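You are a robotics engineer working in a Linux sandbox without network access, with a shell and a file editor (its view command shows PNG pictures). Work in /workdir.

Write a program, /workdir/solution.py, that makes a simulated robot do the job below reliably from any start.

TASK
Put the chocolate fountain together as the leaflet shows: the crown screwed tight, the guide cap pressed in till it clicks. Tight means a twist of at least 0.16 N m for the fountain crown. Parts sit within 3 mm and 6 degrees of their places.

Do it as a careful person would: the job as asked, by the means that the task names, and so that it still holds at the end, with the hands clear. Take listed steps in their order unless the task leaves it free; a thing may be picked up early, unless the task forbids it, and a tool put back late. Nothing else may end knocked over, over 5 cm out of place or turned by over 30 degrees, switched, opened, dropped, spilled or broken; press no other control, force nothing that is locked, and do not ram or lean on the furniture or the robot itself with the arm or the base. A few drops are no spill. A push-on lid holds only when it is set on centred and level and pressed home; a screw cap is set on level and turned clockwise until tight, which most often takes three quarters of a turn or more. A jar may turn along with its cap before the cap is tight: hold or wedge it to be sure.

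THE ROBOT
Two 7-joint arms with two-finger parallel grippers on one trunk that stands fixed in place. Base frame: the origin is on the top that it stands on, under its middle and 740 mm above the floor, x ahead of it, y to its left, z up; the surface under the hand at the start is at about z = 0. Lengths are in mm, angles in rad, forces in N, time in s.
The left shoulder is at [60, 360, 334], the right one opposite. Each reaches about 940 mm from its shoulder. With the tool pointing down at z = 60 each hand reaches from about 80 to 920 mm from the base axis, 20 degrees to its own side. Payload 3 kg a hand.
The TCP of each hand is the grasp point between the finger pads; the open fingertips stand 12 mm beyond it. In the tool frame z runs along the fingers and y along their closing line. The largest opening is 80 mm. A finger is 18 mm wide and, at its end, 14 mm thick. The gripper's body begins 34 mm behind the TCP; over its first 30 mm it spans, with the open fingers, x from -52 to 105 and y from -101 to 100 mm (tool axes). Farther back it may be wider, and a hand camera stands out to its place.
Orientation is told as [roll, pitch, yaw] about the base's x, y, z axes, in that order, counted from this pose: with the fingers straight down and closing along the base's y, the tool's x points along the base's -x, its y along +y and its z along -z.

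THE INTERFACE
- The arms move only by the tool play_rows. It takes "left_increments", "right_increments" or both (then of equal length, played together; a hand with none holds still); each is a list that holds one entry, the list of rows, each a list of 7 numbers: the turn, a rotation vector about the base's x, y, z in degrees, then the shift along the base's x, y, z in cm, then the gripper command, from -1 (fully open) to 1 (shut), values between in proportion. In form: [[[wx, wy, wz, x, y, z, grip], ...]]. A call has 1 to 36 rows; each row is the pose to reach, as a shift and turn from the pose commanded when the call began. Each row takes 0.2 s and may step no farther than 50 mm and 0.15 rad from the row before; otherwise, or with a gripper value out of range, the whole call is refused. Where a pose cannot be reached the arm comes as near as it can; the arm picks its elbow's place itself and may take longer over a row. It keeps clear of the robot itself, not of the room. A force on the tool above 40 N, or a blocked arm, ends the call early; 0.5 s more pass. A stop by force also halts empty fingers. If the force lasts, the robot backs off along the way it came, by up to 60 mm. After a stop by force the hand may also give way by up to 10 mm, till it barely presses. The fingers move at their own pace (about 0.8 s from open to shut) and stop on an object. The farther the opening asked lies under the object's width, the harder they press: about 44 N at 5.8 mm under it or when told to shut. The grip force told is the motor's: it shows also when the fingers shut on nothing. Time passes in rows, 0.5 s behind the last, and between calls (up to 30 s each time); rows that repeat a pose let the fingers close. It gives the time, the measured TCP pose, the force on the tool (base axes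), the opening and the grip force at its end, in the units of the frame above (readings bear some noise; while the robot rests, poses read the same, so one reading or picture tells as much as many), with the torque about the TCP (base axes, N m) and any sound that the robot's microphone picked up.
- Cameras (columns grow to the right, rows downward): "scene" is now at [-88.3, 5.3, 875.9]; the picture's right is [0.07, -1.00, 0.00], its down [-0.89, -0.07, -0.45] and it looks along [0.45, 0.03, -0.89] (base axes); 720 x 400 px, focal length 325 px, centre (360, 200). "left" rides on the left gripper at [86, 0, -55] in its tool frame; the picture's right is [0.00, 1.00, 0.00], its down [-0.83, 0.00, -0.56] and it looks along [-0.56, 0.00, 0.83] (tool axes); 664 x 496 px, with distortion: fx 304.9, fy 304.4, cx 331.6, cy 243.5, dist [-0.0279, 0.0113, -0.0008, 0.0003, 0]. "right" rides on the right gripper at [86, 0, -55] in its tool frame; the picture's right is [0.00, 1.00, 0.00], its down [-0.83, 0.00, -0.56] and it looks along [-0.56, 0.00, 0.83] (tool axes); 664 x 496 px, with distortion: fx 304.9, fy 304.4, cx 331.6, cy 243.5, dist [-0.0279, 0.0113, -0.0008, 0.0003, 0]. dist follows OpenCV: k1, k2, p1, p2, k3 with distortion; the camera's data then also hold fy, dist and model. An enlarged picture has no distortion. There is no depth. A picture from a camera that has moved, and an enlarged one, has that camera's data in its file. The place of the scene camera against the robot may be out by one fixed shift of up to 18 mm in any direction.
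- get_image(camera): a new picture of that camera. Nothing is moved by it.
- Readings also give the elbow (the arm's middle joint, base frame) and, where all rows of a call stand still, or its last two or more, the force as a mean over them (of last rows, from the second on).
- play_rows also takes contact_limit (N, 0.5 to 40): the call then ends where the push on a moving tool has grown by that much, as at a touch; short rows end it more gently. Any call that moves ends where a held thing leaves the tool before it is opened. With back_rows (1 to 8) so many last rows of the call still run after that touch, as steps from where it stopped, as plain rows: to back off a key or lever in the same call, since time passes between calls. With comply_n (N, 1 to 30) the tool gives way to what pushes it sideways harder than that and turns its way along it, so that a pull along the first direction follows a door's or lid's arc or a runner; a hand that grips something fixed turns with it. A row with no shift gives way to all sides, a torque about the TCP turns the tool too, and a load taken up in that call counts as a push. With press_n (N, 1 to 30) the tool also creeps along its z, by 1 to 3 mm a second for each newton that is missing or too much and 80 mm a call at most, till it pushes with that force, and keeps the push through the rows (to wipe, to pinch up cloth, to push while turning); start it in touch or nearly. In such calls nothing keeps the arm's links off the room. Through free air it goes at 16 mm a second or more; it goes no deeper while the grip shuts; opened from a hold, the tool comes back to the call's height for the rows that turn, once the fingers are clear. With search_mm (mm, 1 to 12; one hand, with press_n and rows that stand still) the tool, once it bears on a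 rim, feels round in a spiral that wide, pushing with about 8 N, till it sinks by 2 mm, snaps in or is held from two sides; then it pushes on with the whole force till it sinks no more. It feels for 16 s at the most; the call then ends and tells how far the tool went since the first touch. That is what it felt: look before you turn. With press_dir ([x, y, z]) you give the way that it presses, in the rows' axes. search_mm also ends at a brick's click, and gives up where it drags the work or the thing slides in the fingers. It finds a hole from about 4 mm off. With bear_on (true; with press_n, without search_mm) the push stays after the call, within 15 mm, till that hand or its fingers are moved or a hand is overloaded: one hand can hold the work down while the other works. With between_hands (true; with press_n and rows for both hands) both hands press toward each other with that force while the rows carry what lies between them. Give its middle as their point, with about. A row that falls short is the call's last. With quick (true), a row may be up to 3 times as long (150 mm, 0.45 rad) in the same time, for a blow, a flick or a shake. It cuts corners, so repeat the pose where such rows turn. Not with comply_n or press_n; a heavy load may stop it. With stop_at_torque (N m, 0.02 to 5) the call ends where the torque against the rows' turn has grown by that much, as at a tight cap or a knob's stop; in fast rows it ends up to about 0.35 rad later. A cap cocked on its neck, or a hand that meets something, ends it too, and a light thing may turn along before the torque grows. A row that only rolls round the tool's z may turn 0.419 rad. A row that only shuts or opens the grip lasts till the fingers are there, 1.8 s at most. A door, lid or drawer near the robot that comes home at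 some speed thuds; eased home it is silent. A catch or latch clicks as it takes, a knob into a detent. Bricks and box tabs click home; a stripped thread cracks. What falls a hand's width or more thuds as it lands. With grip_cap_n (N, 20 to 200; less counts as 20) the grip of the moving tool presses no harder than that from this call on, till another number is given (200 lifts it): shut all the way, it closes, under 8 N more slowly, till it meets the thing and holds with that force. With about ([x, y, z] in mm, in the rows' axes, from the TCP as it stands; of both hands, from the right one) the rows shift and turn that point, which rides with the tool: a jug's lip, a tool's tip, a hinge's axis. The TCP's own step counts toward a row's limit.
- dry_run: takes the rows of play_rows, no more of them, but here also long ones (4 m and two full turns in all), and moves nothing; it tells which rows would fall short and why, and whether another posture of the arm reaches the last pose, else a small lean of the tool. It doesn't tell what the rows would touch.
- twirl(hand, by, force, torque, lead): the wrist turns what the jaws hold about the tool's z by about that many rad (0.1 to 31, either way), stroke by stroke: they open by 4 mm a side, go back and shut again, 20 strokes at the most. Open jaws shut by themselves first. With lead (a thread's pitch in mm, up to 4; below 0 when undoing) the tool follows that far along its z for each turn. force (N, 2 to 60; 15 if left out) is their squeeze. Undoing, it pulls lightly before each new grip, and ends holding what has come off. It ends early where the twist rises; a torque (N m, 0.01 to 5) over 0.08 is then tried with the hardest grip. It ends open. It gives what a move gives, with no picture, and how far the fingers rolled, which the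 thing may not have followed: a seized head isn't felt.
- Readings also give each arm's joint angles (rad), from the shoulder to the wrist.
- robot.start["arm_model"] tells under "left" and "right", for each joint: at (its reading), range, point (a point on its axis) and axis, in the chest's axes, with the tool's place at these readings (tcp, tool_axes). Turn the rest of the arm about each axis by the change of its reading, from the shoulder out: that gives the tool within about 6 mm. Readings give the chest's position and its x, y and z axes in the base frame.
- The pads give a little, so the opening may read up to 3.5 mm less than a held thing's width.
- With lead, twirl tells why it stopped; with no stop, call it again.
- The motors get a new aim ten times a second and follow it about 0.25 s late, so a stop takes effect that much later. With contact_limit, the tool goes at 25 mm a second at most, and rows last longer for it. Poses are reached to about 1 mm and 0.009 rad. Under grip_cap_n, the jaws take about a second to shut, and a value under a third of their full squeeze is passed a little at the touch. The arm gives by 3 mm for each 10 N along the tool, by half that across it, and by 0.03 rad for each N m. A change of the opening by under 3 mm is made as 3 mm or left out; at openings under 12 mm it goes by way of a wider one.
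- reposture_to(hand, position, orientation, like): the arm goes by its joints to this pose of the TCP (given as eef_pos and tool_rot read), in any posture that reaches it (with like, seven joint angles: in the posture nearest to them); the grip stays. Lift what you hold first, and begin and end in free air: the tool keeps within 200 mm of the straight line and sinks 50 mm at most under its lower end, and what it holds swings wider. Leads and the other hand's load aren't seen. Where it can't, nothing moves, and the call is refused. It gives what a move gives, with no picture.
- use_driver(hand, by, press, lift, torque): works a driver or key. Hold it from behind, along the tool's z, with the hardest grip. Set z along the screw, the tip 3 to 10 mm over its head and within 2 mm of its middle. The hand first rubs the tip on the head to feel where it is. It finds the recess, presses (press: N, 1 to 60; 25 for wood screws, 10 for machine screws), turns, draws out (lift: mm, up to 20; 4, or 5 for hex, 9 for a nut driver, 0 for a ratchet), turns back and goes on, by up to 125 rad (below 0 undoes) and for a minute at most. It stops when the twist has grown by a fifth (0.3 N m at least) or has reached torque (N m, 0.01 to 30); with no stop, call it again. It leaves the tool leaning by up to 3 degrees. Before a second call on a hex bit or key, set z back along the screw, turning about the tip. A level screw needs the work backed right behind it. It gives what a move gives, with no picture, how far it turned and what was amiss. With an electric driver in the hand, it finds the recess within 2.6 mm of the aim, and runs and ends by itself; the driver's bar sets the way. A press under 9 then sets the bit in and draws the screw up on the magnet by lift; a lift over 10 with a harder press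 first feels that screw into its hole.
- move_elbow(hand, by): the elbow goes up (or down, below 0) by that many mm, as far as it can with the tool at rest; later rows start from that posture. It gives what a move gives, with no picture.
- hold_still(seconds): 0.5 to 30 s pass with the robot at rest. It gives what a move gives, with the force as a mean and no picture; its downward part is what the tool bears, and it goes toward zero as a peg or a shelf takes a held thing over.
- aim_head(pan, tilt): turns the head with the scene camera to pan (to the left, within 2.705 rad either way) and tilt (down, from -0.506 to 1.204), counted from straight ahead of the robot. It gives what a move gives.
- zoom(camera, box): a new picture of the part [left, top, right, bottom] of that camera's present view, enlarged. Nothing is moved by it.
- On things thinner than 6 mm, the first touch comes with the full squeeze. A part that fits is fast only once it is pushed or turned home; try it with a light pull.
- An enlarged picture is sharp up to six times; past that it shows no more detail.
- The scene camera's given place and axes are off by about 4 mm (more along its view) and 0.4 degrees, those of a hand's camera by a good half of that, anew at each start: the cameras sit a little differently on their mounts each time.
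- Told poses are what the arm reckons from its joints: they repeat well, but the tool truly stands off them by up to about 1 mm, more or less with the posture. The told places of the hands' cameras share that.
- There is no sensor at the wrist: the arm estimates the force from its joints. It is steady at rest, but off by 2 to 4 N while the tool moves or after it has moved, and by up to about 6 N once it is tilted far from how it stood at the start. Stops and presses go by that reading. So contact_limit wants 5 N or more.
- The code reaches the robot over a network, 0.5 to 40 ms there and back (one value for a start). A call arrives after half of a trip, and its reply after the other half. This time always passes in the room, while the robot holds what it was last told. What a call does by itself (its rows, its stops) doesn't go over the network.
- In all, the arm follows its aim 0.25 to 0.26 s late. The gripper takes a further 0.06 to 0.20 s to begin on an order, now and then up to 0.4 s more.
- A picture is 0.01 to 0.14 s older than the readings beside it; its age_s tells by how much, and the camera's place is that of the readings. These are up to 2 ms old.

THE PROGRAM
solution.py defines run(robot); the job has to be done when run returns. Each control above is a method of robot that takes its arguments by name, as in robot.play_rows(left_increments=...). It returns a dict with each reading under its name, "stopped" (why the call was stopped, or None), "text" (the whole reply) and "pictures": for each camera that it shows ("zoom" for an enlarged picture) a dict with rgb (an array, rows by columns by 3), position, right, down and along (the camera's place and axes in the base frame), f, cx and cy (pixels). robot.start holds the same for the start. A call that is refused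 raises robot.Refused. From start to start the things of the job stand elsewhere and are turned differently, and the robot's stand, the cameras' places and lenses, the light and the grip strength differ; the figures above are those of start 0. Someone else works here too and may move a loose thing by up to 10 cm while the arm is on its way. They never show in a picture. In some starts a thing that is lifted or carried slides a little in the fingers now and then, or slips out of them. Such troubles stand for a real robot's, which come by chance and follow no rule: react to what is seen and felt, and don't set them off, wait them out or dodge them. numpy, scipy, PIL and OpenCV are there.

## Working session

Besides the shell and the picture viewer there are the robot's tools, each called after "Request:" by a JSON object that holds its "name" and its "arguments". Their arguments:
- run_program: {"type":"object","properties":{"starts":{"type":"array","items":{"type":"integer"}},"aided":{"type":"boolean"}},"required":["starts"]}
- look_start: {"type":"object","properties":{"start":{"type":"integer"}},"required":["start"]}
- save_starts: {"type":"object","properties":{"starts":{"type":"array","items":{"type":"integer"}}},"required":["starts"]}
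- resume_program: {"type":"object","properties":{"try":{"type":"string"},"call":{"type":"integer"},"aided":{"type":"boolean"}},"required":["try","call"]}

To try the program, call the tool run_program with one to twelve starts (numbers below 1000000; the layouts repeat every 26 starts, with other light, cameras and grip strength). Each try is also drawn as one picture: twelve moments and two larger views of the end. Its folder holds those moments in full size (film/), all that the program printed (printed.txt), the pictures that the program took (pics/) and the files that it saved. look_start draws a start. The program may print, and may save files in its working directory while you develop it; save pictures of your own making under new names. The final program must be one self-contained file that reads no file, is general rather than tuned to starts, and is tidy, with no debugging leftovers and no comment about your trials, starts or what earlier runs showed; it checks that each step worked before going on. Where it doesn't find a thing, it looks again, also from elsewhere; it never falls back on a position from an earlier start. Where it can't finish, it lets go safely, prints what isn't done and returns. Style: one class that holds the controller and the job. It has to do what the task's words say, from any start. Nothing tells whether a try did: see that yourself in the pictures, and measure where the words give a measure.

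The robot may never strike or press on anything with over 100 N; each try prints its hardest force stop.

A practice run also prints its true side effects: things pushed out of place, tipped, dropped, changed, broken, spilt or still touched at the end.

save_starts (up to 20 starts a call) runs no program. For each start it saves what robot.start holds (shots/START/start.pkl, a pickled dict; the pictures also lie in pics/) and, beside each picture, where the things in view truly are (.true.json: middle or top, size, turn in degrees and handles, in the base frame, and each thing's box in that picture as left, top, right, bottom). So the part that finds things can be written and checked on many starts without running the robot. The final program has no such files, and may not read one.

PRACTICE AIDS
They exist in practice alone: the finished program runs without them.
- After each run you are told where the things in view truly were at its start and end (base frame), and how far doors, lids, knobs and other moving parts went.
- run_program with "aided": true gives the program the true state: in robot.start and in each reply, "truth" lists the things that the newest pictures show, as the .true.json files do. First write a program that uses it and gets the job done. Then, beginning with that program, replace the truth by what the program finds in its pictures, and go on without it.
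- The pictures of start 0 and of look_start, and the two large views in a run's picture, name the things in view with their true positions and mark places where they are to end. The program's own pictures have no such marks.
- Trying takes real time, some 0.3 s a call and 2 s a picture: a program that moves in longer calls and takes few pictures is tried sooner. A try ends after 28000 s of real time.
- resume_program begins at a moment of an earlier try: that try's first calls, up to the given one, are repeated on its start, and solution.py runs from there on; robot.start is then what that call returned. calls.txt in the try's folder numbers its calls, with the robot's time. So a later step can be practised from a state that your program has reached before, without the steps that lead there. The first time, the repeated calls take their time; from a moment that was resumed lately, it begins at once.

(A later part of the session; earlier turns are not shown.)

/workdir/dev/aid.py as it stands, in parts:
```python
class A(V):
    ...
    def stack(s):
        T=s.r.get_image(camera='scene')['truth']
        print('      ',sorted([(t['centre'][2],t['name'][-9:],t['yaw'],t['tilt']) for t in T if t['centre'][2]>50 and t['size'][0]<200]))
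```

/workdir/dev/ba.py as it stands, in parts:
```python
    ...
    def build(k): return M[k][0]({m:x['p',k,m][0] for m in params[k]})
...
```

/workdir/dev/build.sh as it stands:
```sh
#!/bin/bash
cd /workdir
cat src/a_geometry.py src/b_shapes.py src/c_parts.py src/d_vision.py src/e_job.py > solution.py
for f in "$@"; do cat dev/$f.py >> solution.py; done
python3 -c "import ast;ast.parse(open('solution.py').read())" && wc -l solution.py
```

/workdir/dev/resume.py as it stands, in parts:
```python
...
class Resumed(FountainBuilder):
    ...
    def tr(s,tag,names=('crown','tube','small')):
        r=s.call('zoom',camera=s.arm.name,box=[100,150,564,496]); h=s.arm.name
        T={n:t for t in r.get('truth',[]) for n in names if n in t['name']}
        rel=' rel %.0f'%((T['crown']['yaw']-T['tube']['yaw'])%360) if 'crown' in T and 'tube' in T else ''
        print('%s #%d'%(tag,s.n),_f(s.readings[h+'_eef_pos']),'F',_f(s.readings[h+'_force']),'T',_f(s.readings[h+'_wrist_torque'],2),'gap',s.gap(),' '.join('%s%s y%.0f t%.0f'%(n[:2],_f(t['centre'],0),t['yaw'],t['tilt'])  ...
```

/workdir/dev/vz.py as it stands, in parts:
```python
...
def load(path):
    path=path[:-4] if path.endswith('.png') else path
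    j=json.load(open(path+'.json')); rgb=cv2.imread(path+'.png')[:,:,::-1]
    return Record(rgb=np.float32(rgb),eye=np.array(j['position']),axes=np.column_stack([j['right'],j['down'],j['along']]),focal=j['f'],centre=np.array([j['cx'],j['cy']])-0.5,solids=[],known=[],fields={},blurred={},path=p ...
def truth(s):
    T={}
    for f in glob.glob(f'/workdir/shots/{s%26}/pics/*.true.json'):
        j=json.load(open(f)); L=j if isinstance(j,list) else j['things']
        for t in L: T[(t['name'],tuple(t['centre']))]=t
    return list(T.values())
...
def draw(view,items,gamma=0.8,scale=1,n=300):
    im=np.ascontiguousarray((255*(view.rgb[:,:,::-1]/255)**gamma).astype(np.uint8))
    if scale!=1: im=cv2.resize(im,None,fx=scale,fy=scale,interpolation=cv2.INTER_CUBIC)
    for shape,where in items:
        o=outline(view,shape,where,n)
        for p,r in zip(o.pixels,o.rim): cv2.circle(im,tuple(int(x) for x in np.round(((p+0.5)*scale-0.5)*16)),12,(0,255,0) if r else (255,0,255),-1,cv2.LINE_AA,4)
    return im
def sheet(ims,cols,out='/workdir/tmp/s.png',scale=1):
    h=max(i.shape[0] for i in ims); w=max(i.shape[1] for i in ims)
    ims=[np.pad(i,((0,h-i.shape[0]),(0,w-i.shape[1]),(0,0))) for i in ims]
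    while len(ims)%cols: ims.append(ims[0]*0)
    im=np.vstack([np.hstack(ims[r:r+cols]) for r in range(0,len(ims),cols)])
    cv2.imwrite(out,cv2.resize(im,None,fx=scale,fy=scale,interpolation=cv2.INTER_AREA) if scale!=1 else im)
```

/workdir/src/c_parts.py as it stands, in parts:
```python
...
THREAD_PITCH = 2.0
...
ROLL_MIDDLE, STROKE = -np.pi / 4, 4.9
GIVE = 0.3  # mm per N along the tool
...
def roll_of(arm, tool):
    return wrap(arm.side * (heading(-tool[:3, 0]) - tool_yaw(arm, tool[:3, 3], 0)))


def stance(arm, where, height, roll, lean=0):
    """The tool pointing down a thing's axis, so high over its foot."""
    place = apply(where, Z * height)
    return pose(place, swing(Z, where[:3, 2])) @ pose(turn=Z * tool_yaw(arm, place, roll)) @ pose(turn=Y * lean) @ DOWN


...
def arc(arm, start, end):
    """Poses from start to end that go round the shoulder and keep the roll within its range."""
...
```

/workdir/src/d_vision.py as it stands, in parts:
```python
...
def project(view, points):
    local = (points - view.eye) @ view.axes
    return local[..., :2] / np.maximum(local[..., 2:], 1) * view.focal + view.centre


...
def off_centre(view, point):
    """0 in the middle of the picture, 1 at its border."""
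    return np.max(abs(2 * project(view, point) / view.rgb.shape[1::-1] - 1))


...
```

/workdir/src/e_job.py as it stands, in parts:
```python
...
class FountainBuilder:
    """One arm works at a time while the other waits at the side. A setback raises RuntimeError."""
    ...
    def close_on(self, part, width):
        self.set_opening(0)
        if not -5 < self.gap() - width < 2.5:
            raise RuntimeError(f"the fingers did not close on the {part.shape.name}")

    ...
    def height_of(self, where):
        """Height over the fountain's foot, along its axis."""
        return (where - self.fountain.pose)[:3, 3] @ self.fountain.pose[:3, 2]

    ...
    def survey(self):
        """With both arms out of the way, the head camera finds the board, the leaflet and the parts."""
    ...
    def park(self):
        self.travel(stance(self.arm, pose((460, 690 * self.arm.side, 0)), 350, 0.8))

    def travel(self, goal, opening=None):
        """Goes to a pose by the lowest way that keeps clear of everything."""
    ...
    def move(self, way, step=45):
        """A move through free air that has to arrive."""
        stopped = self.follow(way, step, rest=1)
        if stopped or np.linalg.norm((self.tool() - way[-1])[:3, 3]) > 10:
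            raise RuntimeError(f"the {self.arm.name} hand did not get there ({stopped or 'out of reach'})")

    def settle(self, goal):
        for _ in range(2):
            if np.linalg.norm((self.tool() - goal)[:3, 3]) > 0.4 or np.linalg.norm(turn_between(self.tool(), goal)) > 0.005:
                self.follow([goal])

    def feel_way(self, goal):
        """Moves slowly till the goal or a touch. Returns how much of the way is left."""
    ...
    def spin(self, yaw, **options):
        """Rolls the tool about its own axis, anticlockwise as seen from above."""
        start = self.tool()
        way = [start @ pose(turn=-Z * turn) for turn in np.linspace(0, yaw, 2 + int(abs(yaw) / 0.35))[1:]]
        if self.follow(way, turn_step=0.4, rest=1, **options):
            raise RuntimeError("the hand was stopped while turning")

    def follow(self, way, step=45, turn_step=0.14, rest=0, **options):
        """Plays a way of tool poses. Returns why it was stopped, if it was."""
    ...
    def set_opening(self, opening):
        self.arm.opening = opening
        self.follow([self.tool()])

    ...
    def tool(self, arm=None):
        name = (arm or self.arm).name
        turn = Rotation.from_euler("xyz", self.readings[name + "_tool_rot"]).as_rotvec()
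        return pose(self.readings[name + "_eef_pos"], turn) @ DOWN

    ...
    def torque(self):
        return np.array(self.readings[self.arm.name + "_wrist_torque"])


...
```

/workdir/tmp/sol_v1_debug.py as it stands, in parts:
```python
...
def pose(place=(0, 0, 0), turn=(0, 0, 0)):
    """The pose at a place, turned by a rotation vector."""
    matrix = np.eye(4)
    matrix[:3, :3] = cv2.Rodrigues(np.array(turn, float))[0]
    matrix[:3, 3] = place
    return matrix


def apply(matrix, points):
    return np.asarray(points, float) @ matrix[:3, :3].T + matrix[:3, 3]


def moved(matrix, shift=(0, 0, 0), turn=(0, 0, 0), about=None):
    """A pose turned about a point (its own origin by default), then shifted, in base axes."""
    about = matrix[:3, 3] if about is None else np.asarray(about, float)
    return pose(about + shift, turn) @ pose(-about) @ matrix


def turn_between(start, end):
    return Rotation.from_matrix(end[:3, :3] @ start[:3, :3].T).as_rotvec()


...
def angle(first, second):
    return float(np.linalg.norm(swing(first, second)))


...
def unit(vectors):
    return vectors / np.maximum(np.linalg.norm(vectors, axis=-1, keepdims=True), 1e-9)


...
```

```bash
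cd /workdir; cut -c1-200 runs/025_start20/printed.txt | head -48
```

```text
start #3 [446.5 35.6 266.1] F [1.3 1.3 0.3] T [0.01 0.04 0.13] gap 79.9 tu[495 -29 146] y-114 t0 sm[495 -29 192] y156 t0 cr[495 -29 230] y141 t0 rel 255
back [494.0 -30.0 229.0]
closed #10 [494.4 -29.4 229.3] F [1.2 2.0 0.7] T [-0.09 0.03 0.05] gap 40.0 tu[495 -29 146] y-114 t0 sm[495 -28 193] y156 t0 cr[495 -29 230] y141 t0 rel 255
   #11 {'press_n': 8} pos [494.5, -29.8, 227.4] F [0.7, -1.1, 7.0] T [-0.2, -0.16, 0.15] gap 40.0  []
spun 8 #12 [494.5 -29.8 227.4] F [0.7 -1.1 7.0] T [-0.20 -0.16 0.15] gap 40.0 tu[494 -30 146] y-117 t0 sm[494 -29 192] y153 t0 cr[494 -30 228] y-139 t0 rel 338
eased #14 [494.5 -29.6 227.4] F [0.3 -1.2 3.3] T [-0.27 -0.17 0.14] gap 40.0 tu[494 -30 146] y-117 t0 sm[494 -29 192] y153 t0 cr[494 -29 228] y-139 t0 rel 338
open #16 [494.3 -28.8 226.6] F [-0.6 1.0 0.5] T [0.03 -0.21 0.17] gap 62.9 tu[495 -30 146] y-117 t0 sm[495 -29 192] y153 t0 cr[495 -30 228] y-139 t0 rel 338
back [494.3 -29.3 226.6]
closed #21 [494.6 -29.4 227.6] F [-0.8 1.1 0.7] T [-0.15 -0.19 0.09] gap 38.6 tu[494 -30 146] y-119 t0 sm[495 -29 192] y150 t0 cr[494 -30 228] y-141 t0 rel 338
   #22 {'press_n': 8} pos [495.3, -29.4, 226.0] F [-0.6, -0.6, 6.4] T [0.11, -0.23, -0.02] gap 38.6  []
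spun 8 #23 [495.3 -29.4 226.0] F [-0.6 -0.6 6.4] T [0.11 -0.23 -0.02] gap 38.6 tu[496 -30 146] y-139 t0 sm[496 -29 192] y130 t0 cr[496 -30 227] y-62 t0 rel 77
eased #25 [495.1 -29.4 226.0] F [0.6 0.4 3.2] T [0.09 -0.33 -0.05] gap 38.6 tu[495 -30 146] y-139 t0 sm[496 -29 192] y130 t0 cr[495 -30 227] y-62 t0 rel 77
open #27 [495.0 -29.6 224.8] F [-0.6 0.7 0.8] T [0.12 -0.29 0.03] gap 62.6 tu[495 -30 146] y-139 t0 sm[496 -29 192] y130 t0 cr[495 -30 227] y-62 t0 rel 77
back [494.2 -28.9 225.2]
closed #32 [494.6 -29.3 226.6] F [0.5 0.1 1.0] T [0.09 0.13 0.05] gap 40.0 tu[494 -29 146] y-138 t0 sm[495 -28 192] y131 t0 cr[495 -29 227] y-62 t0 rel 76
   #33 {'press_n': 8} pos [494.5, -29.9, 224.9] F [0.9, 0.8, 6.5] T [-0.24, -0.12, 0.13] gap 40.0  []
spun 8 #34 [494.5 -29.9 224.9] F [0.9 0.8 6.5] T [-0.24 -0.12 0.13] gap 40.0 tu[495 -30 146] y-142 t0 sm[495 -29 193] y128 t0 cr[494 -30 225] y17 t0 rel 159
eased #36 [494.9 -29.7 224.8] F [0.2 0.1 3.5] T [-0.31 -0.08 0.15] gap 40.0 tu[495 -29 146] y-141 t0 sm[495 -29 192] y128 t0 cr[495 -30 225] y17 t0 rel 158
open #38 [493.8 -28.8 223.5] F [0.6 1.1 2.0] T [0.01 -0.10 0.16] gap 62.9 tu[495 -29 146] y-141 t0 sm[495 -29 192] y128 t0 cr[495 -29 225] y17 t0 rel 158
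back [494.4 -28.8 224.5]
closed #43 [495.0 -29.9 224.5] F [-1.1 0.7 0.5] T [-0.04 -0.36 0.03] gap 39.7 tu[495 -29 146] y-141 t0 sm[495 -29 192] y128 t0 cr[495 -29 225] y17 t0 rel 158
   #44 {'press_n': 25} pos [495.6, -30.7, 221.6] F [-1.9, 4.0, 24.6] T [-0.32, 0.06, 0.43] gap 39.7  []
spun 25 #45 [495.6 -30.7 221.6] F [-1.9 4.0 24.6] T [-0.32 0.06 0.43] gap 39.7 tu[496 -30 146] y-167 t0 sm[496 -30 192] y103 t0 cr[496 -31 224] y96 t0 rel 263
eased #47 [495.3 -30.4 221.6] F [1.9 0.2 6.2] T [-0.34 -0.12 0.23] gap 39.7 tu[495 -30 146] y-167 t0 sm[496 -30 192] y103 t0 cr[495 -30 224] y95 t0 rel 262
open #49 [495.4 -30.4 221.5] F [0.1 1.6 -0.3] T [-0.16 -0.11 0.24] gap 62.6 tu[495 -30 146] y-167 t0 sm[496 -30 192] y103 t0 cr[495 -30 224] y95 t0 rel 262
back [494.9 -29.4 218.6]
closed #54 [493.7 -29.5 223.6] F [2.2 1.5 -0.7] T [0.00 0.09 0.03] gap 39.2 tu[494 -29 146] y-167 t0 sm[494 -29 193] y103 t0 cr[494 -29 224] y95 t0 rel 262
   #55 {'press_n': 25} pos [495.5, -30.9, 223.4] F [-0.7, 2.8, 25.0] T [-0.45, 0.23, 0.3] gap 39.2  []
spun 25 #56 [495.5 -30.9 223.4] F [-0.7 2.8 25.0] T [-0.45 0.23 0.30] gap 39.2 tu[495 -31 146] y-87 t0 sm[495 -31 192] y-173 t0 cr[495 -31 224] y175 t0 rel 262
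eased #58 [494.5 -30.8 223.4] F [1.5 0.0 9.3] T [-0.46 0.14 0.18] gap 39.2 tu[495 -30 146] y-87 t0 sm[494 -30 193] y-173 t0 cr[494 -30 224] y175 t0 rel 262
open #60 [494.8 -30.6 223.3] F [0.5 2.4 0.8] T [-0.05 -0.05 0.06] gap 62.9 tu[491 -34 148] y-87 t5 sm[487 -36 194] y-173 t5 cr[486 -38 225] y175 t5 rel 262
back [494.4 -29.7 224.0]
closed #65 [494.6 -29.7 223.7] F [1.8 1.4 10.5] T [-0.01 0.16 0.17] gap 39.2 tu[495 -30 146] y-166 t0 sm[495 -29 192] y103 t0 cr[495 -30 224] y96 t0 rel 262
   #66 {'press_n': 28} pos [495.6, -31.1, 223.3] F [0.0, 1.9, 28.9] T [-0.26, 0.14, 0.47] gap 39.2  []
spun 28 #67 [495.6 -31.1 223.3] F [0.0 1.9 28.9] T [-0.26 0.14 0.47] gap 39.2 tu[495 -31 146] y-84 t0 sm[495 -31 192] y-171 t0 cr[495 -31 224] y176 t0 rel 260
eased #69 [494.6 -30.5 223.6] F [1.7 -0.5 9.9] T [-0.26 0.00 0.28] gap 39.2 tu[495 -30 146] y-85 t0 sm[494 -31 193] y-171 t0 cr[494 -30 224] y175 t0 rel 260
open #71 [494.5 -30.7 223.5] F [0.9 1.1 1.0] T [0.02 -0.07 0.23] gap 62.9 tu[491 -34 148] y-85 t5 sm[488 -37 194] y-171 t5 cr[486 -38 225] y175 t5 rel 260
back [494.0 -28.6 219.2]
closed #75 [494.8 -28.9 223.7] F [-1.0 0.9 -0.2] T [-0.12 -0.23 0.02] gap 39.7 tu[495 -30 146] y176 t0 sm[495 -30 193] y86 t0 cr[494 -29 224] y76 t0 rel 260
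   #76 {'press_n': 30} pos [496.0, -30.7, 218.3] F [-4.8, 5.0, 30.2] T [-0.16, -0.13, 0.29] gap 39.7  []
spun 30 #77 [496.0 -30.7 218.3] F [-4.8 5.0 30.2] T [-0.16 -0.13 0.29] gap 39.7 tu[496 -31 146] y-102 t0 sm[496 -31 193] y171 t0 cr[496 -31 224] y155 t0 rel 257
eased #79 [495.3 -29.9 218.4] F [-1.1 1.6 9.4] T [-0.30 -0.50 0.25] gap 39.7 tu[496 -30 146] y-103 t0 sm[496 -30 192] y171 t0 cr[496 -31 224] y155 t0 rel 258
open #81 [495.3 -29.9 218.3] F [-0.7 1.1 1.6] T [-0.05 -0.27 0.17] gap 62.6 tu[496 -30 146] y-103 t0 sm[496 -30 192] y171 t0 cr[496 -30 224] y155 t0 rel 258
up #83 [494.5 -29.3 269.4] F [-1.3 0.9 0.0] T [-0.01 -0.22 0.00] gap 62.6 tu[496 -30 146] y-103 t0 sm[496 -30 192] y171 t0 cr[496 -30 224] y155 t0 rel 258
```

```bash
cd /workdir
cat > dev/x2.py <<'EOF'

def run(robot):
    s=Resumed(robot,'left',pose((495.4,-29.6,11.1),(0.008,0,0)),8,{'left':[-3.10,1.38,1.55],'right':[1.49,-3.48,-0.31]})
    s.fountain.pose=pose((494.6,-29.3,11.5))
    part=s.parts[0]; part.pose=pose((494.4,-28.9,216.4)); part.seen=True
    lead,axis=THREAD_PITCH*STROKE/(2*np.pi),Z
    def ease(force):
        z=s.tool()[2,3]; n=0
        s.follow([moved(s.tool(),(0.42*force+0.6)*axis)])
        while s.tool()[2,3]-z<0.4 and n<5:
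            s.follow([moved(s.tool(),1.5*axis)]); n+=1
        print('  eased by %.1f in %d'%(s.tool()[2,3]-z,n))
    height=s.height_of(part.pose)+13
    start=stance(s.arm,s.fountain.pose,height,s.arm.side*STROKE/2)
    s.travel(stance(s.arm,s.fountain.pose,height+40,roll_of(s.arm,s.tool())),part.width+14)
    s.feel_way(moved(s.tool(),-40*axis))
    s.spin(s.arm.side*(roll_of(s.arm,start)-roll_of(s.arm,s.tool())))
    s.settle(start); s.close_on(part,40)
    s.spin(-STROKE,press_n=8); s.tr('spun')
    ease(8); s.set_opening(63); s.tr('open')
    s.move([moved(s.tool(),30*axis)],15); s.set_opening(36)
    top=216.4-1.6+38
    for force in [8,8,8,30,30,30,30]:
        start=stance(s.arm,s.fountain.pose,top+2.5-11.5,s.arm.side*STROKE/2)
        s.spin(s.arm.side*(roll_of(s.arm,start)-roll_of(s.arm,s.tool())))
        s.settle(start); t=s.readings['time']
        s.follow([s.tool()],rest=4,press_n=force)
        s.spin(-STROKE,press_n=force); s.tr('spun %d'%force)
        top=s.tool()[2,3]; T=s.torque(); R=s.tool()
        s.follow([moved(s.tool(),(0.43*force+3)*axis)],rest=1); s.tr('lifted')
        print('   twist %.2f windup %.4f time %.1f'%((T-s.torque())[2],turn_between(R,s.tool())[2],s.readings['time']-t))
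    s.move([moved(s.tool(),30*axis)],15); s.tr('up')
EOF
dev/build.sh debug resume x2
```

```text
1180 solution.py
```

Request:
{"name": "resume_program", "arguments": {"try": "024_start20", "call": 249, "aided": true}}

```text
start 20: the program ran to its end; ended at 550 s after 74 calls; force stops 0; side effects: none; picture: runs/026_start20/film.png
truly, at the start (base frame, mm): fountain base middle [495.0, -30.0, 55.0], turned 90.0 degrees; drive coupling middle [608.0, -60.0, 25.0], turned -34.0 degrees; white auger middle [435.0, -230.0, 77.0], turned 90.0 degrees; riser tube middle [640.0, -257.0, 86.0], turned -138.0 degrees; large tier middle [443.0, 336.0, 30.0], turned -96.0 degrees; black spacer middle [481.0, -391.0, 22.0], turned 150.0 degrees; middle tier middle [430.0, 135.0, 30.0], turned 90.0 degrees; black spacer middle [595.0, -330.0, 22.0], turned -158.0 degrees; small tier middle [606.0, 160.0, 30.0], turned 9.0 degrees; fountain crown middle [509.0, 225.0, 25.0], turned 176.0 degrees; guide cap middle [569.0, 294.0, 27.0], turned -1.0 degrees; fountain board middle [505.0, -30.0, 12.0], turned 90.0 degrees; fountain leaflet middle [188.0, -41.0, 133.0], turned 91.0 degrees
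truly, at the end (base frame, mm): fountain base middle [495.0, -30.0, 55.0], turned 90.0 degrees; white auger middle [495.0, -30.0, 163.0], turned 88.0 degrees; riser tube middle [496.0, -30.0, 146.0], turned -145.0 degrees; large tier middle [496.0, -30.0, 116.0], turned -156.0 degrees; black spacer middle [496.0, -30.0, 144.0], turned 59.0 degrees; middle tier middle [496.0, -30.0, 154.0], turned -63.0 degrees; black spacer middle [496.0, -30.0, 182.0], turned 55.0 degrees; small tier middle [496.0, -30.0, 192.0], turned 144.0 degrees; fountain crown middle [496.0, -30.0, 224.0], turned 110.0 degrees; guide cap middle [569.0, 294.0, 27.0], turned -1.0 degrees; fountain board middle [505.0, -30.0, 12.0], turned 90.0 degrees; fountain leaflet middle [188.0, -41.0, 133.0], turned 91.0 degrees
0 146] y-160 t0 sm[496 -30 192] y110 t0 cr[496 -30 224] y116 t0 rel 276
   twist -0.01 windup 0.0020 time 6.7
   #44 {'press_n': 30} pos [496.0, -30.4, 249.2] F [-4.2, 5.9, 31.0] T [0.1, 0.07, 0.13] gap 36.5  []
   #45 {'press_n': 30} pos [495.4, -31.3, 249.9] F [-4.5, 4.7, 29.6] T [-0.13, 0.31, 0.16] gap 36.2  []
spun 30 #46 [495.4 -31.3 249.9] F [-4.5 4.7 29.6] T [-0.13 0.31 0.16] gap 36.2 tu[497 -32 147] y-42 t2 sm[498 -32 193] y-129 t2 cr[499 -33 224] y-147 t2 rel 255
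lifted #48 [494.5 -28.9 252.4] F [-0.2 1.3 0.2] T [-0.05 -0.17 0.08] gap 35.9 tu[495 -30 146] y-42 t0 sm[496 -30 192] y-129 t0 cr[495 -30 224] y-147 t0 rel 255
   twist 0.08 windup 0.0000 time 6.7
   #52 {'press_n': 30} pos [495.7, -30.0, 249.2] F [-4.2, 6.6, 29.5] T [0.06, 0.25, 0.16] gap 36.2  []
   #53 {'press_n': 30} pos [494.9, -31.2, 249.6] F [-3.6, 4.8, 30.5] T [0.14, 0.05, 0.18] gap 36.2  []
spun 30 #54 [494.9 -31.2 249.6] F [-3.6 4.8 30.5] T [0.14 0.05 0.18] gap 36.2 tu[497 -31 146] y55 t1 sm[497 -32 193] y-27 t1 cr[497 -32 224] y-51 t1 rel 254
lifted #56 [494.0 -29.5 252.3] F [0.2 0.9 0.5] T [-0.07 -0.22 0.01] gap 35.9 tu[496 -30 146] y55 t0 sm[495 -30 192] y-27 t0 cr[496 -30 224] y-51 t0 rel 254
   twist 0.17 windup -0.0050 time 6.6
   #60 {'press_n': 30} pos [495.1, -29.5, 249.2] F [-4.1, 5.0, 29.1] T [0.06, 0.2, 0.12] gap 36.7  []
   #61 {'press_n': 30} pos [495.3, -30.8, 249.1] F [-4.7, 3.0, 29.8] T [0.22, -0.2, 0.15] gap 36.5  []
spun 30 #62 [495.3 -30.8 249.1] F [-4.7 3.0 29.8] T [0.22 -0.20 0.15] gap 36.5 tu[496 -30 146] y135 t0 sm[496 -31 192] y58 t0 cr[496 -30 224] y29 t0 rel 254
lifted #64 [494.2 -29.1 252.1] F [0.3 0.9 0.0] T [-0.05 -0.13 0.03] gap 35.9 tu[496 -30 146] y135 t0 sm[496 -30 192] y58 t0 cr[496 -30 224] y29 t0 rel 254
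   twist 0.12 windup -0.0030 time 6.7
   #68 {'press_n': 30} pos [496.1, -30.0, 249.2] F [-5.3, 5.7, 30.7] T [0.1, 0.16, 0.18] gap 35.1  []
   #69 {'press_n': 30} pos [496.0, -30.7, 249.2] F [-5.0, 3.5, 29.2] T [0.12, 0.14, 0.08] gap 36.5  []
spun 30 #70 [496.0 -30.7 249.2] F [-5.0 3.5 29.2] T [0.12 0.14 0.08] gap 36.5 tu[496 -31 146] y-145 t0 sm[497 -31 193] y144 t0 cr[497 -31 224] y110 t0 rel 255
lifted #72 [494.7 -28.9 251.7] F [0.1 0.8 1.1] T [-0.02 -0.06 0.03] gap 35.9 tu[496 -30 146] y-145 t0 sm[496 -30 192] y144 t0 cr[496 -30 224] y110 t0 rel 255
   twist 0.05 windup -0.0040 time 6.6
up #74 [494.7 -28.6 281.8] F [0.1 2.7 0.5] T [-0.24 -0.03 0.05] gap 35.9 tu[496 -30 146] y-145 t0 sm[496 -30 192] y144 t0 cr[496 -30 224] y110 t0 rel 255
```

```bash
cd /workdir; cut -c1-200 runs/026_start20/printed.txt | head -21
```

```text
   #9 {'press_n': 8} pos [494.6, -30.0, 227.8] F [-0.1, 0.7, 6.3] T [-0.26, 0.03, 0.07] gap 40.0  []
spun #10 [494.6 -30.0 227.8] F [-0.1 0.7 6.3] T [-0.26 0.03 0.07] gap 40.0 tu[495 -30 146] y-118 t0 sm[495 -29 192] y152 t0 cr[495 -30 228] y-140 t0 rel 338
  eased by 2.6 in 1
open #14 [494.8 -28.6 230.4] F [-1.6 2.3 -0.3] T [-0.08 -0.44 0.09] gap 62.9 tu[495 -30 146] y-117 t0 sm[496 -29 192] y152 t0 cr[495 -30 228] y-140 t0 rel 337
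   #20 {'press_n': 8} pos [494.5, -29.9, 253.7] F [-1.9, 2.5, 7.1] T [0.09, -0.05, 0.13] gap 35.9  []
   #21 {'press_n': 8} pos [495.0, -30.6, 252.1] F [0.0, 0.6, 7.0] T [-0.03, -0.26, 0.03] gap 36.2  []
spun 8 #22 [495.0 -30.6 252.1] F [0.0 0.6 7.0] T [-0.03 -0.26 0.03] gap 36.2 tu[495 -30 146] y-120 t0 sm[495 -30 192] y149 t0 cr[495 -30 227] y-59 t0 rel 61
lifted #24 [494.5 -29.4 255.4] F [0.7 1.1 -0.3] T [-0.08 -0.06 0.17] gap 35.9 tu[495 -31 146] y-120 t0 sm[495 -30 192] y150 t0 cr[495 -31 227] y-59 t0 rel 61
   twist -0.14 windup 0.0020 time 6.6
   #28 {'press_n': 8} pos [494.0, -29.9, 252.0] F [-1.4, 3.4, 8.2] T [-0.01, -0.03, 0.18] gap 36.2  []
   #29 {'press_n': 8} pos [494.6, -30.2, 250.6] F [0.0, 2.5, 8.4] T [-0.07, -0.27, 0.14] gap 35.9  []
spun 8 #30 [494.6 -30.2 250.6] F [0.0 2.5 8.4] T [-0.07 -0.27 0.14] gap 35.9 tu[495 -31 146] y-121 t0 sm[496 -30 192] y149 t0 cr[495 -31 225] y26 t0 rel 147
lifted #32 [494.2 -29.4 254.0] F [-0.3 1.7 1.4] T [-0.06 -0.13 0.04] gap 35.9 tu[495 -31 146] y-121 t0 sm[496 -30 192] y149 t0 cr[495 -31 225] y26 t0 rel 147
   twist 0.10 windup 0.0050 time 6.7
   #36 {'press_n': 8} pos [495.4, -28.8, 250.4] F [0.1, 2.8, 7.1] T [0.03, -0.02, 0.09] gap 36.2  []
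   #37 {'press_n': 8} pos [494.4, -29.5, 249.3] F [-1.8, 2.1, 8.3] T [-0.15, -0.16, 0.03] gap 35.9  []
spun 8 #38 [494.4 -29.5 249.3] F [-1.8 2.1 8.3] T [-0.15 -0.16 0.03] gap 35.9 tu[496 -30 146] y-160 t0 sm[496 -30 192] y110 t0 cr[496 -30 224] y116 t0 rel 276
lifted #40 [494.6 -28.9 252.5] F [0.1 2.2 -0.6] T [-0.06 -0.11 0.04] gap 35.9 tu[496 -30 146] y-160 t0 sm[496 -30 192] y110 t0 cr[496 -30 224] y116 t0 rel 276
   twist -0.01 windup 0.0020 time 6.7
   #44 {'press_n': 30} pos [496.0, -30.4, 249.2] F [-4.2, 5.9, 31.0] T [0.1, 0.07, 0.13] gap 36.5  []
   #45 {'press_n': 30} pos [495.4, -31.3, 249.9] F [-4.5, 4.7, 29.6] T [-0.13, 0.31, 0.16] gap 36.2  []
```

```bash
cd /workdir
grep -l dry_run dev/*.py; grep -rh "dry\|fall short\|would" runs/00*/printed.txt | cut -c1-400 | sort | uniq -c | sort -rn | head -8; ls runs/024_start0/pics runs/024_start14/pics | head -30
```

```text
dev/e15.py
      1      ["right hand out of reach, approached as far as the arm can: row 4 (row 4: the arm would meet the robot's body; short by 31.0 mm and 0.07 rad)", "right joints allow a turn about the tool's z of: [0.0, -6.283]"]
      1      ["right hand out of reach, approached as far as the arm can: row 3 (row 3: the arm would meet the robot's body; short by 32.0 mm and 0.0 rad)", "right joints allow a turn about the tool's z of: [0.0, -1.745]"]
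runs/024_start0/pics:
000_left.json
000_left.png
000_right.json
000_right.png
000_scene.json
000_scene.png
005_scene.json
005_scene.png
006_zoom.json
006_zoom.png
007_zoom.json
007_zoom.png
008_zoom.json
008_zoom.png
009_zoom.json
009_zoom.png

runs/024_start14/pics:
000_left.json
000_left.png
000_right.json
000_right.png
000_scene.json
000_scene.png
005_scene.json
005_scene.png
006_zoom.json
006_zoom.png
007_zoom.json
```

```bash
cd /workdir; cat > dev/x3.py <<'EOF'

def run(robot):
    s=FountainBuilder(robot)
    for s.arm in s.arms: s.park()
    for a in s.arms: print(a.name,s.readings[a.name+'_elbow'],s.readings[a.name+'_joint angles'])
    def dry(arm,goal,show=False):
        s.arm=arm; start=s.tool()
        top=moved(goal,Z*max(0,330-goal[2,3])); way=arc(arm,start,top); way=way[3::4]+[top,goal]
        rows=[[*np.degrees(turn_between(start,w)),*(w-start)[:3,3]/10,-1] for w in way]
        t=_time.time()
        try: r=robot.dry_run(**{arm.name+'_increments':[np.array(rows).tolist()]})
        except robot.Refused as e: return 'REF '+str(e)
        if show: print(len(rows),'%.1fs'%(_time.time()-t),list(r),r['stopped'],r['text'][:700])
        return r['text']
    L,R=s.arms
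    dry(R,stance(R,pose((450,0,0)),50,0),True)
    dry(R,stance(R,pose((200,250,0)),310,0),True)
    dry(L,stance(L,pose((135,162,0)),47,0),True)
    dry(R,stance(R,pose((135,162,0)),47,0),True)
    dry(R,stance(R,pose((74,-170,0)),140,0),True)
    dry(L,stance(L,pose((74,-170,0)),140,0),True)
EOF
dev/build.sh debug x3; python3 - <<'EOF'
import cv2,numpy as np
a=[cv2.imread(f'/workdir/runs/024_start{s}/pics/007_zoom.png') for s in (0,14)]
print(a[0].shape); cv2.imwrite('/workdir/tmp/v.png',np.vstack(a))
EOF
```

```text
1149 solution.py
(400, 720, 3)
```

Request:
{"name": "run_program", "arguments": {"starts": [0], "aided": true}}

```text
start 0: the program ran to its end; ended at 7 s after 8 calls; force stops 0; side effects: none; picture: runs/027_start0/film.png
truly, at the start (base frame, mm): fountain base middle [441.0, -29.0, 55.0], turned 135.0 degrees; drive coupling middle [553.0, 68.0, 25.0], turned -145.0 degrees; white auger middle [539.0, -213.0, 77.0], turned 135.0 degrees; riser tube middle [670.0, -193.0, 86.0], turned -50.0 degrees; large tier middle [135.0, 162.0, 30.0], turned -96.0 degrees; black spacer middle [667.0, -367.0, 18.0], turned 53.0 degrees; middle tier middle [278.0, 42.0, 30.0], turned 135.0 degrees; black spacer middle [473.0, -197.0, 22.0], turned 114.0 degrees; small tier middle [401.0, 148.0, 30.0], turned 156.0 degrees; fountain crown middle [300.0, 205.0, 25.0], turned 135.0 degrees; guide cap middle [260.0, 257.0, 27.0], turned 61.0 degrees; fountain board middle [448.0, -22.0, 12.0], turned 135.0 degrees; fountain leaflet middle [284.0, -295.0, 133.0], turned 140.0 degrees
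truly, at the end (base frame, mm): fountain base middle [441.0, -29.0, 55.0], turned 135.0 degrees; drive coupling middle [553.0, 68.0, 25.0], turned -145.0 degrees; white auger middle [539.0, -213.0, 77.0], turned 135.0 degrees; riser tube middle [670.0, -193.0, 86.0], turned -50.0 degrees; large tier middle [135.0, 162.0, 30.0], turned -96.0 degrees; black spacer middle [667.0, -367.0, 18.0], turned 53.0 degrees; middle tier middle [278.0, 42.0, 30.0], turned 135.0 degrees; black spacer middle [473.0, -197.0, 22.0], turned 114.0 degrees; small tier middle [401.0, 148.0, 30.0], turned 156.0 degrees; fountain crown middle [300.0, 205.0, 25.0], turned 135.0 degrees; guide cap middle [260.0, 257.0, 27.0], turned 61.0 degrees
left [93.0, 401.1, 655.9] [-0.332, -0.105, -0.349, 2.138, -0.04, 1.107, 0.042]
right [90.0, -404.0, 656.1] [-0.23, -0.108, -0.445, 2.135, -0.052, 1.108, 0.052]
7 0.9s ['stopped', 'text', 'every row is in reach', 'truth', 'pictures'] None every row is in reach
10 2.6s ['stopped', 'text', 'right hand would fall short', 'truth', 'pictures'] None right hand would fall short: row 10 (row 10: the arm would meet the other arm; short by 20.0 mm and 0.0 rad; no clear posture reaches the last pose from here; it does with the tool turned by [-0.14, 0.227, 0.0] rad about the base axes)
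8 1.9s ['stopped', 'text', 'left hand would fall short', 'truth', 'pictures'] None left hand would fall short: row 8 (row 8: joint 2, 4 at its end (1 is at the shoulder); short by 211.0 mm and 0.0 rad; another posture of the arm reaches the last pose)
9 0.5s ['stopped', 'text', 'every row is in reach', 'truth', 'pictures'] None every row is in reach
9 2.0s ['stopped', 'text', 'right hand would fall short', 'truth', 'pictures'] None right hand would fall short: row 9 (row 9: the arm would meet the robot's body; short by 157.0 mm and 0.0 rad; another posture of the arm reaches the last pose)
9 2.8s ['stopped', 'text', 'left hand would fall short', 'truth', 'pictures'] None left hand would fall short: row 8, 9 (row 8: the arm would meet the other arm; short by 46.0 mm and 0.122 rad; no clear posture reaches the last pose from here; it does with the tool turned by [0.0, -0.262, 0.0] rad about the base axes)
```

View /workdir/tmp/v.png

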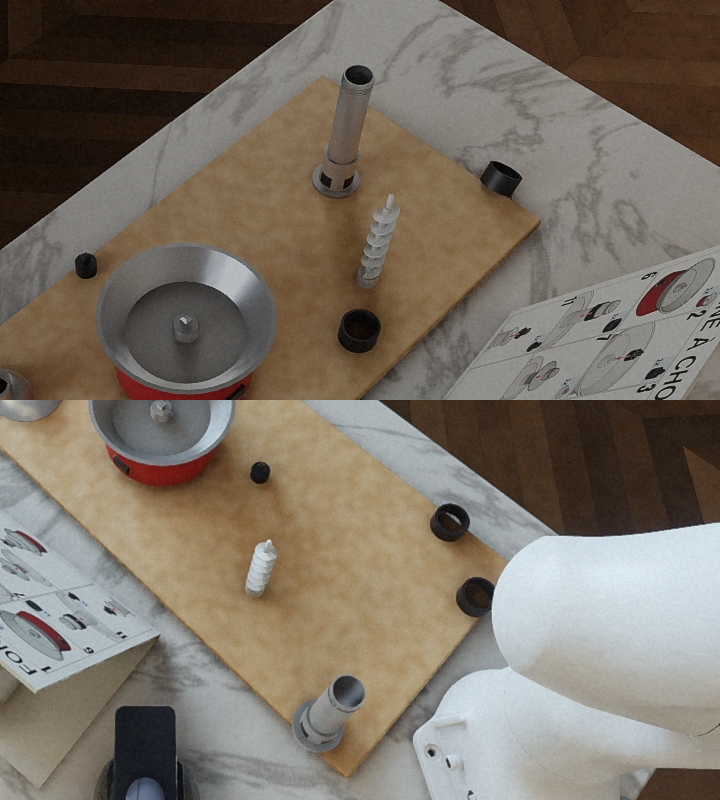

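```bash
cd /workdir; cat dev/vz.py; cat runs/024_start0/pics/007_zoom.json; sed -n 1,12p runs/024_start0/calls.txt
```

```text
import json,glob,sys,time
exec(open('/workdir/src/a_geometry.py').read()+open('/workdir/src/b_shapes.py').read()+open('/workdir/src/c_parts.py').read()+open('/workdir/src/d_vision.py').read())
def load(path):
    path=path[:-4] if path.endswith('.png') else path
    j=json.load(open(path+'.json')); rgb=cv2.imread(path+'.png')[:,:,::-1]
    return Record(rgb=np.float32(rgb),eye=np.array(j['position']),axes=np.column_stack([j['right'],j['down'],j['along']]),focal=j['f'],centre=np.array([j['cx'],j['cy']])-0.5,solids=[],known=[],fields={},blurred={},path=path)
def truth(s):
    T={}
    for f in glob.glob(f'/workdir/shots/{s%26}/pics/*.true.json'):
        j=json.load(open(f)); L=j if isinstance(j,list) else j['things']
        for t in L: T[(t['name'],tuple(t['centre']))]=t
    return list(T.values())
NAMES={'base':BASE,'coupling':COUPLING,'auger':AUGER,'tube':TUBE,'large':LARGE,'middle':MIDDLE,'small':SMALL,'spacer':SPACER,'crown':CROWN,'cap':CAP}
def draw(view,items,gamma=0.8,scale=1,n=300):
    im=np.ascontiguousarray((255*(view.rgb[:,:,::-1]/255)**gamma).astype(np.uint8))
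    if scale!=1: im=cv2.resize(im,None,fx=scale,fy=scale,interpolation=cv2.INTER_CUBIC)
    for shape,where in items:
        o=outline(view,shape,where,n)
        for p,r in zip(o.pixels,o.rim): cv2.circle(im,tuple(int(x) for x in np.round(((p+0.5)*scale-0.5)*16)),12,(0,255,0) if r else (255,0,255),-1,cv2.LINE_AA,4)
    return im
def sheet(ims,cols,out='/workdir/tmp/s.png',scale=1):
    h=max(i.shape[0] for i in ims); w=max(i.shape[1] for i in ims)
    ims=[np.pad(i,((0,h-i.shape[0]),(0,w-i.shape[1]),(0,0))) for i in ims]
    while len(ims)%cols: ims.append(ims[0]*0)
    im=np.vstack([np.hstack(ims[r:r+cols]) for r in range(0,len(ims),cols)])
    cv2.imwrite(out,cv2.resize(im,None,fx=scale,fy=scale,interpolation=cv2.INTER_AREA) if scale!=1 else im)
{"position": [-84.1, -0.0, 879.5], "right": [-0.0001, -1.0, 0.0], "down": [-0.8685, 0.0001, -0.4957], "along": [0.4957, 0.0, -0.8685], "f": 1037.0, "cx": 150.7, "cy": 391.4, "age_s": 0.044}1 3.0 s play_rows
2 7.1 s play_rows
3 8.2 s aim_head
4 8.2 s get_image
5 8.3 s zoom
6 12.5 s zoom
7 12.6 s zoom
8 12.6 s zoom
9 38.3 s play_rows
10 39.1 s play_rows
11 39.8 s play_rows
12 40.8 s play_rows
```

```bash
cd /workdir; export OMP_NUM_THREADS=1; cat > dev/sv.py <<'EOF'
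# offline survey on saved scene zooms: sv.py run_dir...
exec(open('/workdir/dev/vz.py').read()+open('/workdir/src/e_job.py').read())
import pickle,re
LOG=[]
_search=search
def search(views,shape,*a,**k):
    f=_search(views,shape,*a,**k); LOG.append((shape.name,f)); return f
class Off(FountainBuilder):
    def park(s): pass
    def call(s,*a,**k): return s.robot.start
    def look(s,*a): return load(s.files.pop(0))
for d in sys.argv[1:]:
    n=int(re.findall(r'start(\d+)',d)[0]); b=Off(Record(start=pickle.load(open(f'/workdir/shots/{n%26}/start.pkl','rb'))))
    b.files=sorted(glob.glob(d+'/pics/*zoom.png'))[:4]; t=time.time(); LOG.clear(); b.survey(); T=truth(n)
    out=[]
    for name,f in LOG[2:]:
        L=[t for t in T if name in t['name'] and t['size'][0]<200]; c=f.pose[:2,3]
        e=min(np.linalg.norm(c-t['centre'][:2]) for t in L)
        out.append('%s q%.2f m%.2f%s'%(name.split()[0 if 'tier' in name else -1][:4],f.quality,f.match,'' if e<25 else ' WRONG(%d,%d)'%tuple(c)))
    print(n,'%.0fs'%(time.time()-t),' | '.join(out))
EOF
python3 dev/sv.py runs/024_start0 runs/024_start14 runs/024_start15 runs/024_start20
```

```text
0 26s base q0.59 m0.63 | tube q0.81 m0.92 | larg q0.72 m0.74 | midd q0.78 m0.83 | smal q0.75 m0.84 | auge q0.78 m0.89 | crow q0.80 m0.86 | spac q0.83 m0.88 | spac q0.43 m0.54 | cap q0.81 m0.91 | coup q0.70 m0.86 | base q0.59 m0.65 | spac q0.88 m0.95 | coup q0.70 m0.87
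14 18s base q0.78 m0.89 | tube q0.80 m0.89 | larg q0.76 m0.76 | midd q0.81 m0.81 | smal q0.80 m0.86 | auge q0.80 m0.92 | crow q0.80 m0.90 | spac q0.83 m0.89 | spac q0.74 m0.81 | cap q0.85 m0.92 | coup q0.57 m0.71 | coup q0.57 m0.69
15 24s base q0.59 m0.65 | tube q0.83 m0.94 | larg q0.89 m0.92 | midd q0.87 m0.95 | smal q0.77 m0.87 | auge q0.71 m0.90 | crow q0.83 m0.90 | spac q0.88 m0.93 | spac q0.29 m0.63 WRONG(683,191) | cap q0.84 m0.90 | coup q0.78 m0.93 | base q0.81 m0.94 | spac q0.95 m0.95
20 18s base q0.72 m0.79 | tube q0.83 m0.94 | larg q0.81 m0.85 | midd q0.86 m0.91 | smal q0.84 m0.89 | auge q0.79 m0.96 | crow q0.84 m0.93 | spac q0.91 m0.93 | spac q0.87 m0.90 | cap q0.87 m0.94 | coup q0.31 m0.66 WRONG(312,-463) | coup q0.30 m0.63 WRONG(341,-96)
```

```bash
cd /workdir; export OMP_NUM_THREADS=1; cat > dev/sv2.py <<'EOF'
exec(open('/workdir/dev/sv.py').read().split('for d in')[0])
ims=[]
for d,name in (('runs/024_start0','base'),('runs/024_start14','coupling')):
    n=int(re.findall(r'start(\d+)',d)[0]); b=Off(Record(start=pickle.load(open(f'/workdir/shots/{n%26}/start.pkl','rb'))))
    F=sorted(glob.glob(d+'/pics/*zoom.png'))[:4]; b.files=list(F); LOG.clear(); b.survey()
    f=[f for nm,f in LOG if name in nm][-1]; print(f.pose[:3,3],np.degrees(angle(f.pose[:3,2],Z)))
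    v=min([load(x) for x in F[1:]],key=lambda v:off_centre(v,f.pose[:3,3])); sh=NAMES[name]
    k=2 if name=='base' else 8; im=draw(v,[(sh,f.pose)],scale=k,n=200 if k==2 else 40); c=((project(v,apply(f.pose,Z*sh.height/2))+0.5)*k).astype(int)
    ims.append(np.pad(im,((300,300),(300,300),(0,0)))[c[1]+70:c[1]+530,c[0]+70:c[0]+530])
sheet(ims,2)
EOF
python3 dev/sv2.py
```

```text
[440.91047341 -28.68687078  12.87086267] 1.5801375293583773
[ 364.47036433 -125.73679815   11.50377128] 3.7573014804021847
```

View /workdir/tmp/s.png

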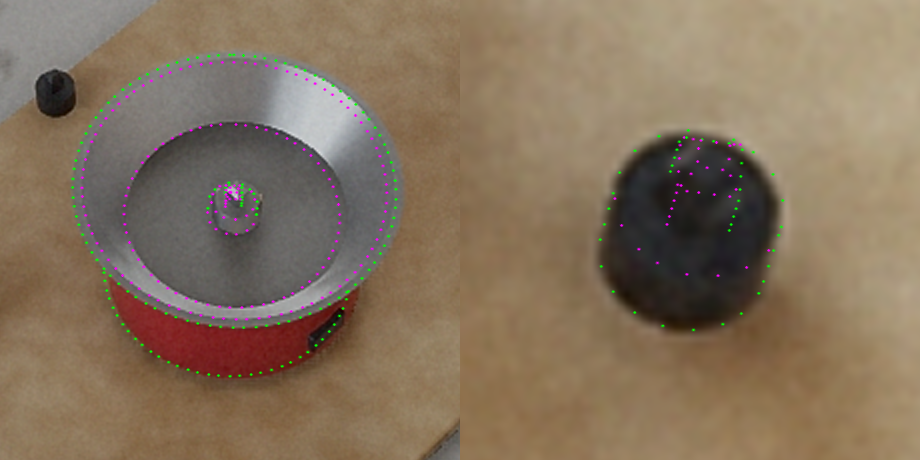

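```bash
cd /workdir; cat > dev/x3.py <<'EOF'

import re as _re, pickle as _p
def run(robot):
    s=FountainBuilder(robot); L,R=s.arms; D=[]
    def dry(arm,xy,z,roll):
        s.arm=arm; start=s.tool(); goal=stance(arm,pose((*xy,0)),z,roll)
        pre=moved(goal,150*unit(np.array([400-xy[0],-xy[1],0.])))
        top=moved(pre,Z*max(0,330-z)); way=arc(arm,start,top); way=way[3::4]+[top,pre,goal]
        rows=[[*np.degrees(turn_between(start,w)),*(w-start)[:3,3]/10,-0.4] for w in way]
        t=robot.dry_run(**{arm.name+'_increments':[np.array(rows).tolist()]})['text']
        D.append((arm.name,xy,z,roll,t,s.readings['left_joint angles'],s.readings['right_joint angles']))
        if 'every row' in t: return '   .'
        m=_re.search(r'\(row (\d+): (.*?); short by ([\d.]+)',t)
        if not m: return '   ?'
        return '%s%3.0f'%(('o' if 'other' in m[2] else 'b' if 'body' in m[2] else 'j') if int(m[1])==len(rows) else 'E',float(m[3]))
    for park in ((460,690),(100,880)):
        for mover,other,targets in ((L,R,[((74,-170),(140,205,330)),((202,-349),(31,130))]),(R,L,[((135,162),(47,330)),((260,257),(44,130,330))])):
            s.arm=mover; s.park()
            s.arm=other; s.travel(stance(other,pose((park[0],park[1]*other.side,0)),350,0.8))
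            print('park',park,other.name,s.readings[other.name+'_elbow'],s.readings[other.name+'_joint angles'])
            for xy,zs in targets:
                for z in zs: print(mover.name[0],xy,z,' '.join(dry(mover,xy,z,r) for r in (-2.36,-1.57,-0.79,0,0.79,1.57,2.36)))
    for s.arm in s.arms: s.park()
    for arm,xy,zs in ((R,(202,-349),(31,130)),(L,(260,257),(44,130,260)),(L,(300,205),(36,260)),(R,(288,-336),(31,260))):
        for z in zs: print(arm.name[0],xy,z,' '.join(dry(arm,xy,z,r) for r in (-1.57,0,1.57)))
    _p.dump(D,open('probe.pkl','wb'))
EOF
dev/build.sh debug x3
```

```text
1154 solution.py
```

Request:
{"name": "run_program", "arguments": {"starts": [14]}}

```text
start 14: the program ran to its end; ended at 26 s after 177 calls; force stops 0; side effects: none; picture: runs/028_start14/film.png
truly, at the start (base frame, mm): fountain base middle [400.0, -18.0, 55.0], turned 45.0 degrees; drive coupling middle [351.0, -131.0, 25.0], turned 43.0 degrees; white auger middle [216.0, -117.0, 77.0], turned 45.0 degrees; riser tube middle [74.0, -170.0, 86.0], turned 21.0 degrees; large tier middle [603.0, 308.0, 30.0], turned -27.0 degrees; black spacer middle [288.0, -336.0, 22.0], turned 119.0 degrees; middle tier middle [470.0, 145.0, 30.0], turned 45.0 degrees; black spacer middle [202.0, -349.0, 22.0], turned 149.0 degrees; small tier middle [593.0, -41.0, 30.0], turned -147.0 degrees; fountain crown middle [633.0, 124.0, 25.0], turned 45.0 degrees; guide cap middle [573.0, 74.0, 27.0], turned 25.0 degrees; fountain board middle [407.0, -25.0, 12.0], turned 45.0 degrees
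truly, at the end (base frame, mm): fountain base middle [400.0, -18.0, 55.0], turned 45.0 degrees; drive coupling middle [351.0, -131.0, 25.0], turned 43.0 degrees; white auger middle [216.0, -117.0, 77.0], turned 45.0 degrees; riser tube middle [74.0, -170.0, 86.0], turned 21.0 degrees; large tier middle [603.0, 308.0, 30.0], turned -27.0 degrees; black spacer middle [288.0, -336.0, 22.0], turned 119.0 degrees; middle tier middle [470.0, 145.0, 30.0], turned 45.0 degrees; black spacer middle [202.0, -349.0, 22.0], turned 149.0 degrees; small tier middle [593.0, -41.0, 30.0], turned -147.0 degrees; fountain crown middle [633.0, 124.0, 25.0], turned 45.0 degrees; guide cap middle [573.0, 74.0, 27.0], turned 25.0 degrees
park (460, 690) right [91.0, -401.9, 656.1] [-0.288, -0.11, -0.389, 2.138, -0.044, 1.105, 0.052]
l (74, -170) 140 E 17 E 27 E 38 o  9 o  7 o  5    .
l (74, -170) 205 E 17 E 27 E 38 o 29 o 11 o 11 o 64
l (74, -170) 330 E 17 E 27 E 38 o 15 o 23 o 84 o 80
l (202, -349) 31 E 22 E 32 E 52 b 35 b 88 b 54 b 97
l (202, -349) 130 E 22 E 32 E 52 o 56 o 66 o 64 o 66
park (460, 690) left [90.9, 401.2, 656.0] [-0.314, -0.108, -0.367, 2.14, -0.035, 1.103, 0.042]
r (135, 162) 47 E 16 E 25 E 36    .    .    .    .
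r (135, 162) 330 E 16 E 25 E 36    .    . o 47 o 17
r (260, 257) 44 E 17 E 27 E 42    .    .    .    .
r (260, 257) 130 E 17 E 27 E 42    .    .    .    .
r (260, 257) 330 E 17 E 27 E 42    .    .    .    .
park (100, 880) right [37.0, -416.1, 655.1] [-0.689, -0.131, -0.777, 2.128, -0.105, 1.107, 0.094]
l (74, -170) 140 E 17 E 27 E 38    .    .    .    .
l (74, -170) 205 E 17 E 27 E 38 o 32    .    . o 70
l (74, -170) 330 E 17 E 27 E 38 o 21    .    . o 84
l (202, -349) 31 E 22 E 32 E 52 b 34 b 88 b 55 b 97
l (202, -349) 130 E 22 E 32 E 52 o 64 o 66 o 75 o 75
park (100, 880) left [37.9, 415.8, 655.1] [-0.712, -0.126, -0.756, 2.129, -0.098, 1.105, 0.087]
r (135, 162) 47 E 16 E 25 E 36    .    .    .    .
r (135, 162) 330 E 16 E 25 E 36    .    . o 45 o 30
r (260, 257) 44 E 18 E 27 E 42    .    .    .    .
r (260, 257) 130 E 18 E 27 E 42    .    .    .    .
r (260, 257) 330 E 18 E 27 E 42    . o 22    . o 16
r (202, -349) 31 b 75 b 82 b 76
r (202, -349) 130 j151 j151 j149
l (260, 257) 44 E 17    .    .
l (260, 257) 130 E 17 j 43 j 43
l (260, 257) 260 E 17    .    .
l (300, 205) 36 E 19    .    .
l (300, 205) 260 E 19    .    .
r (288, -336) 31 E  4    .    .
r (288, -336) 260 E  4    .    .
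```

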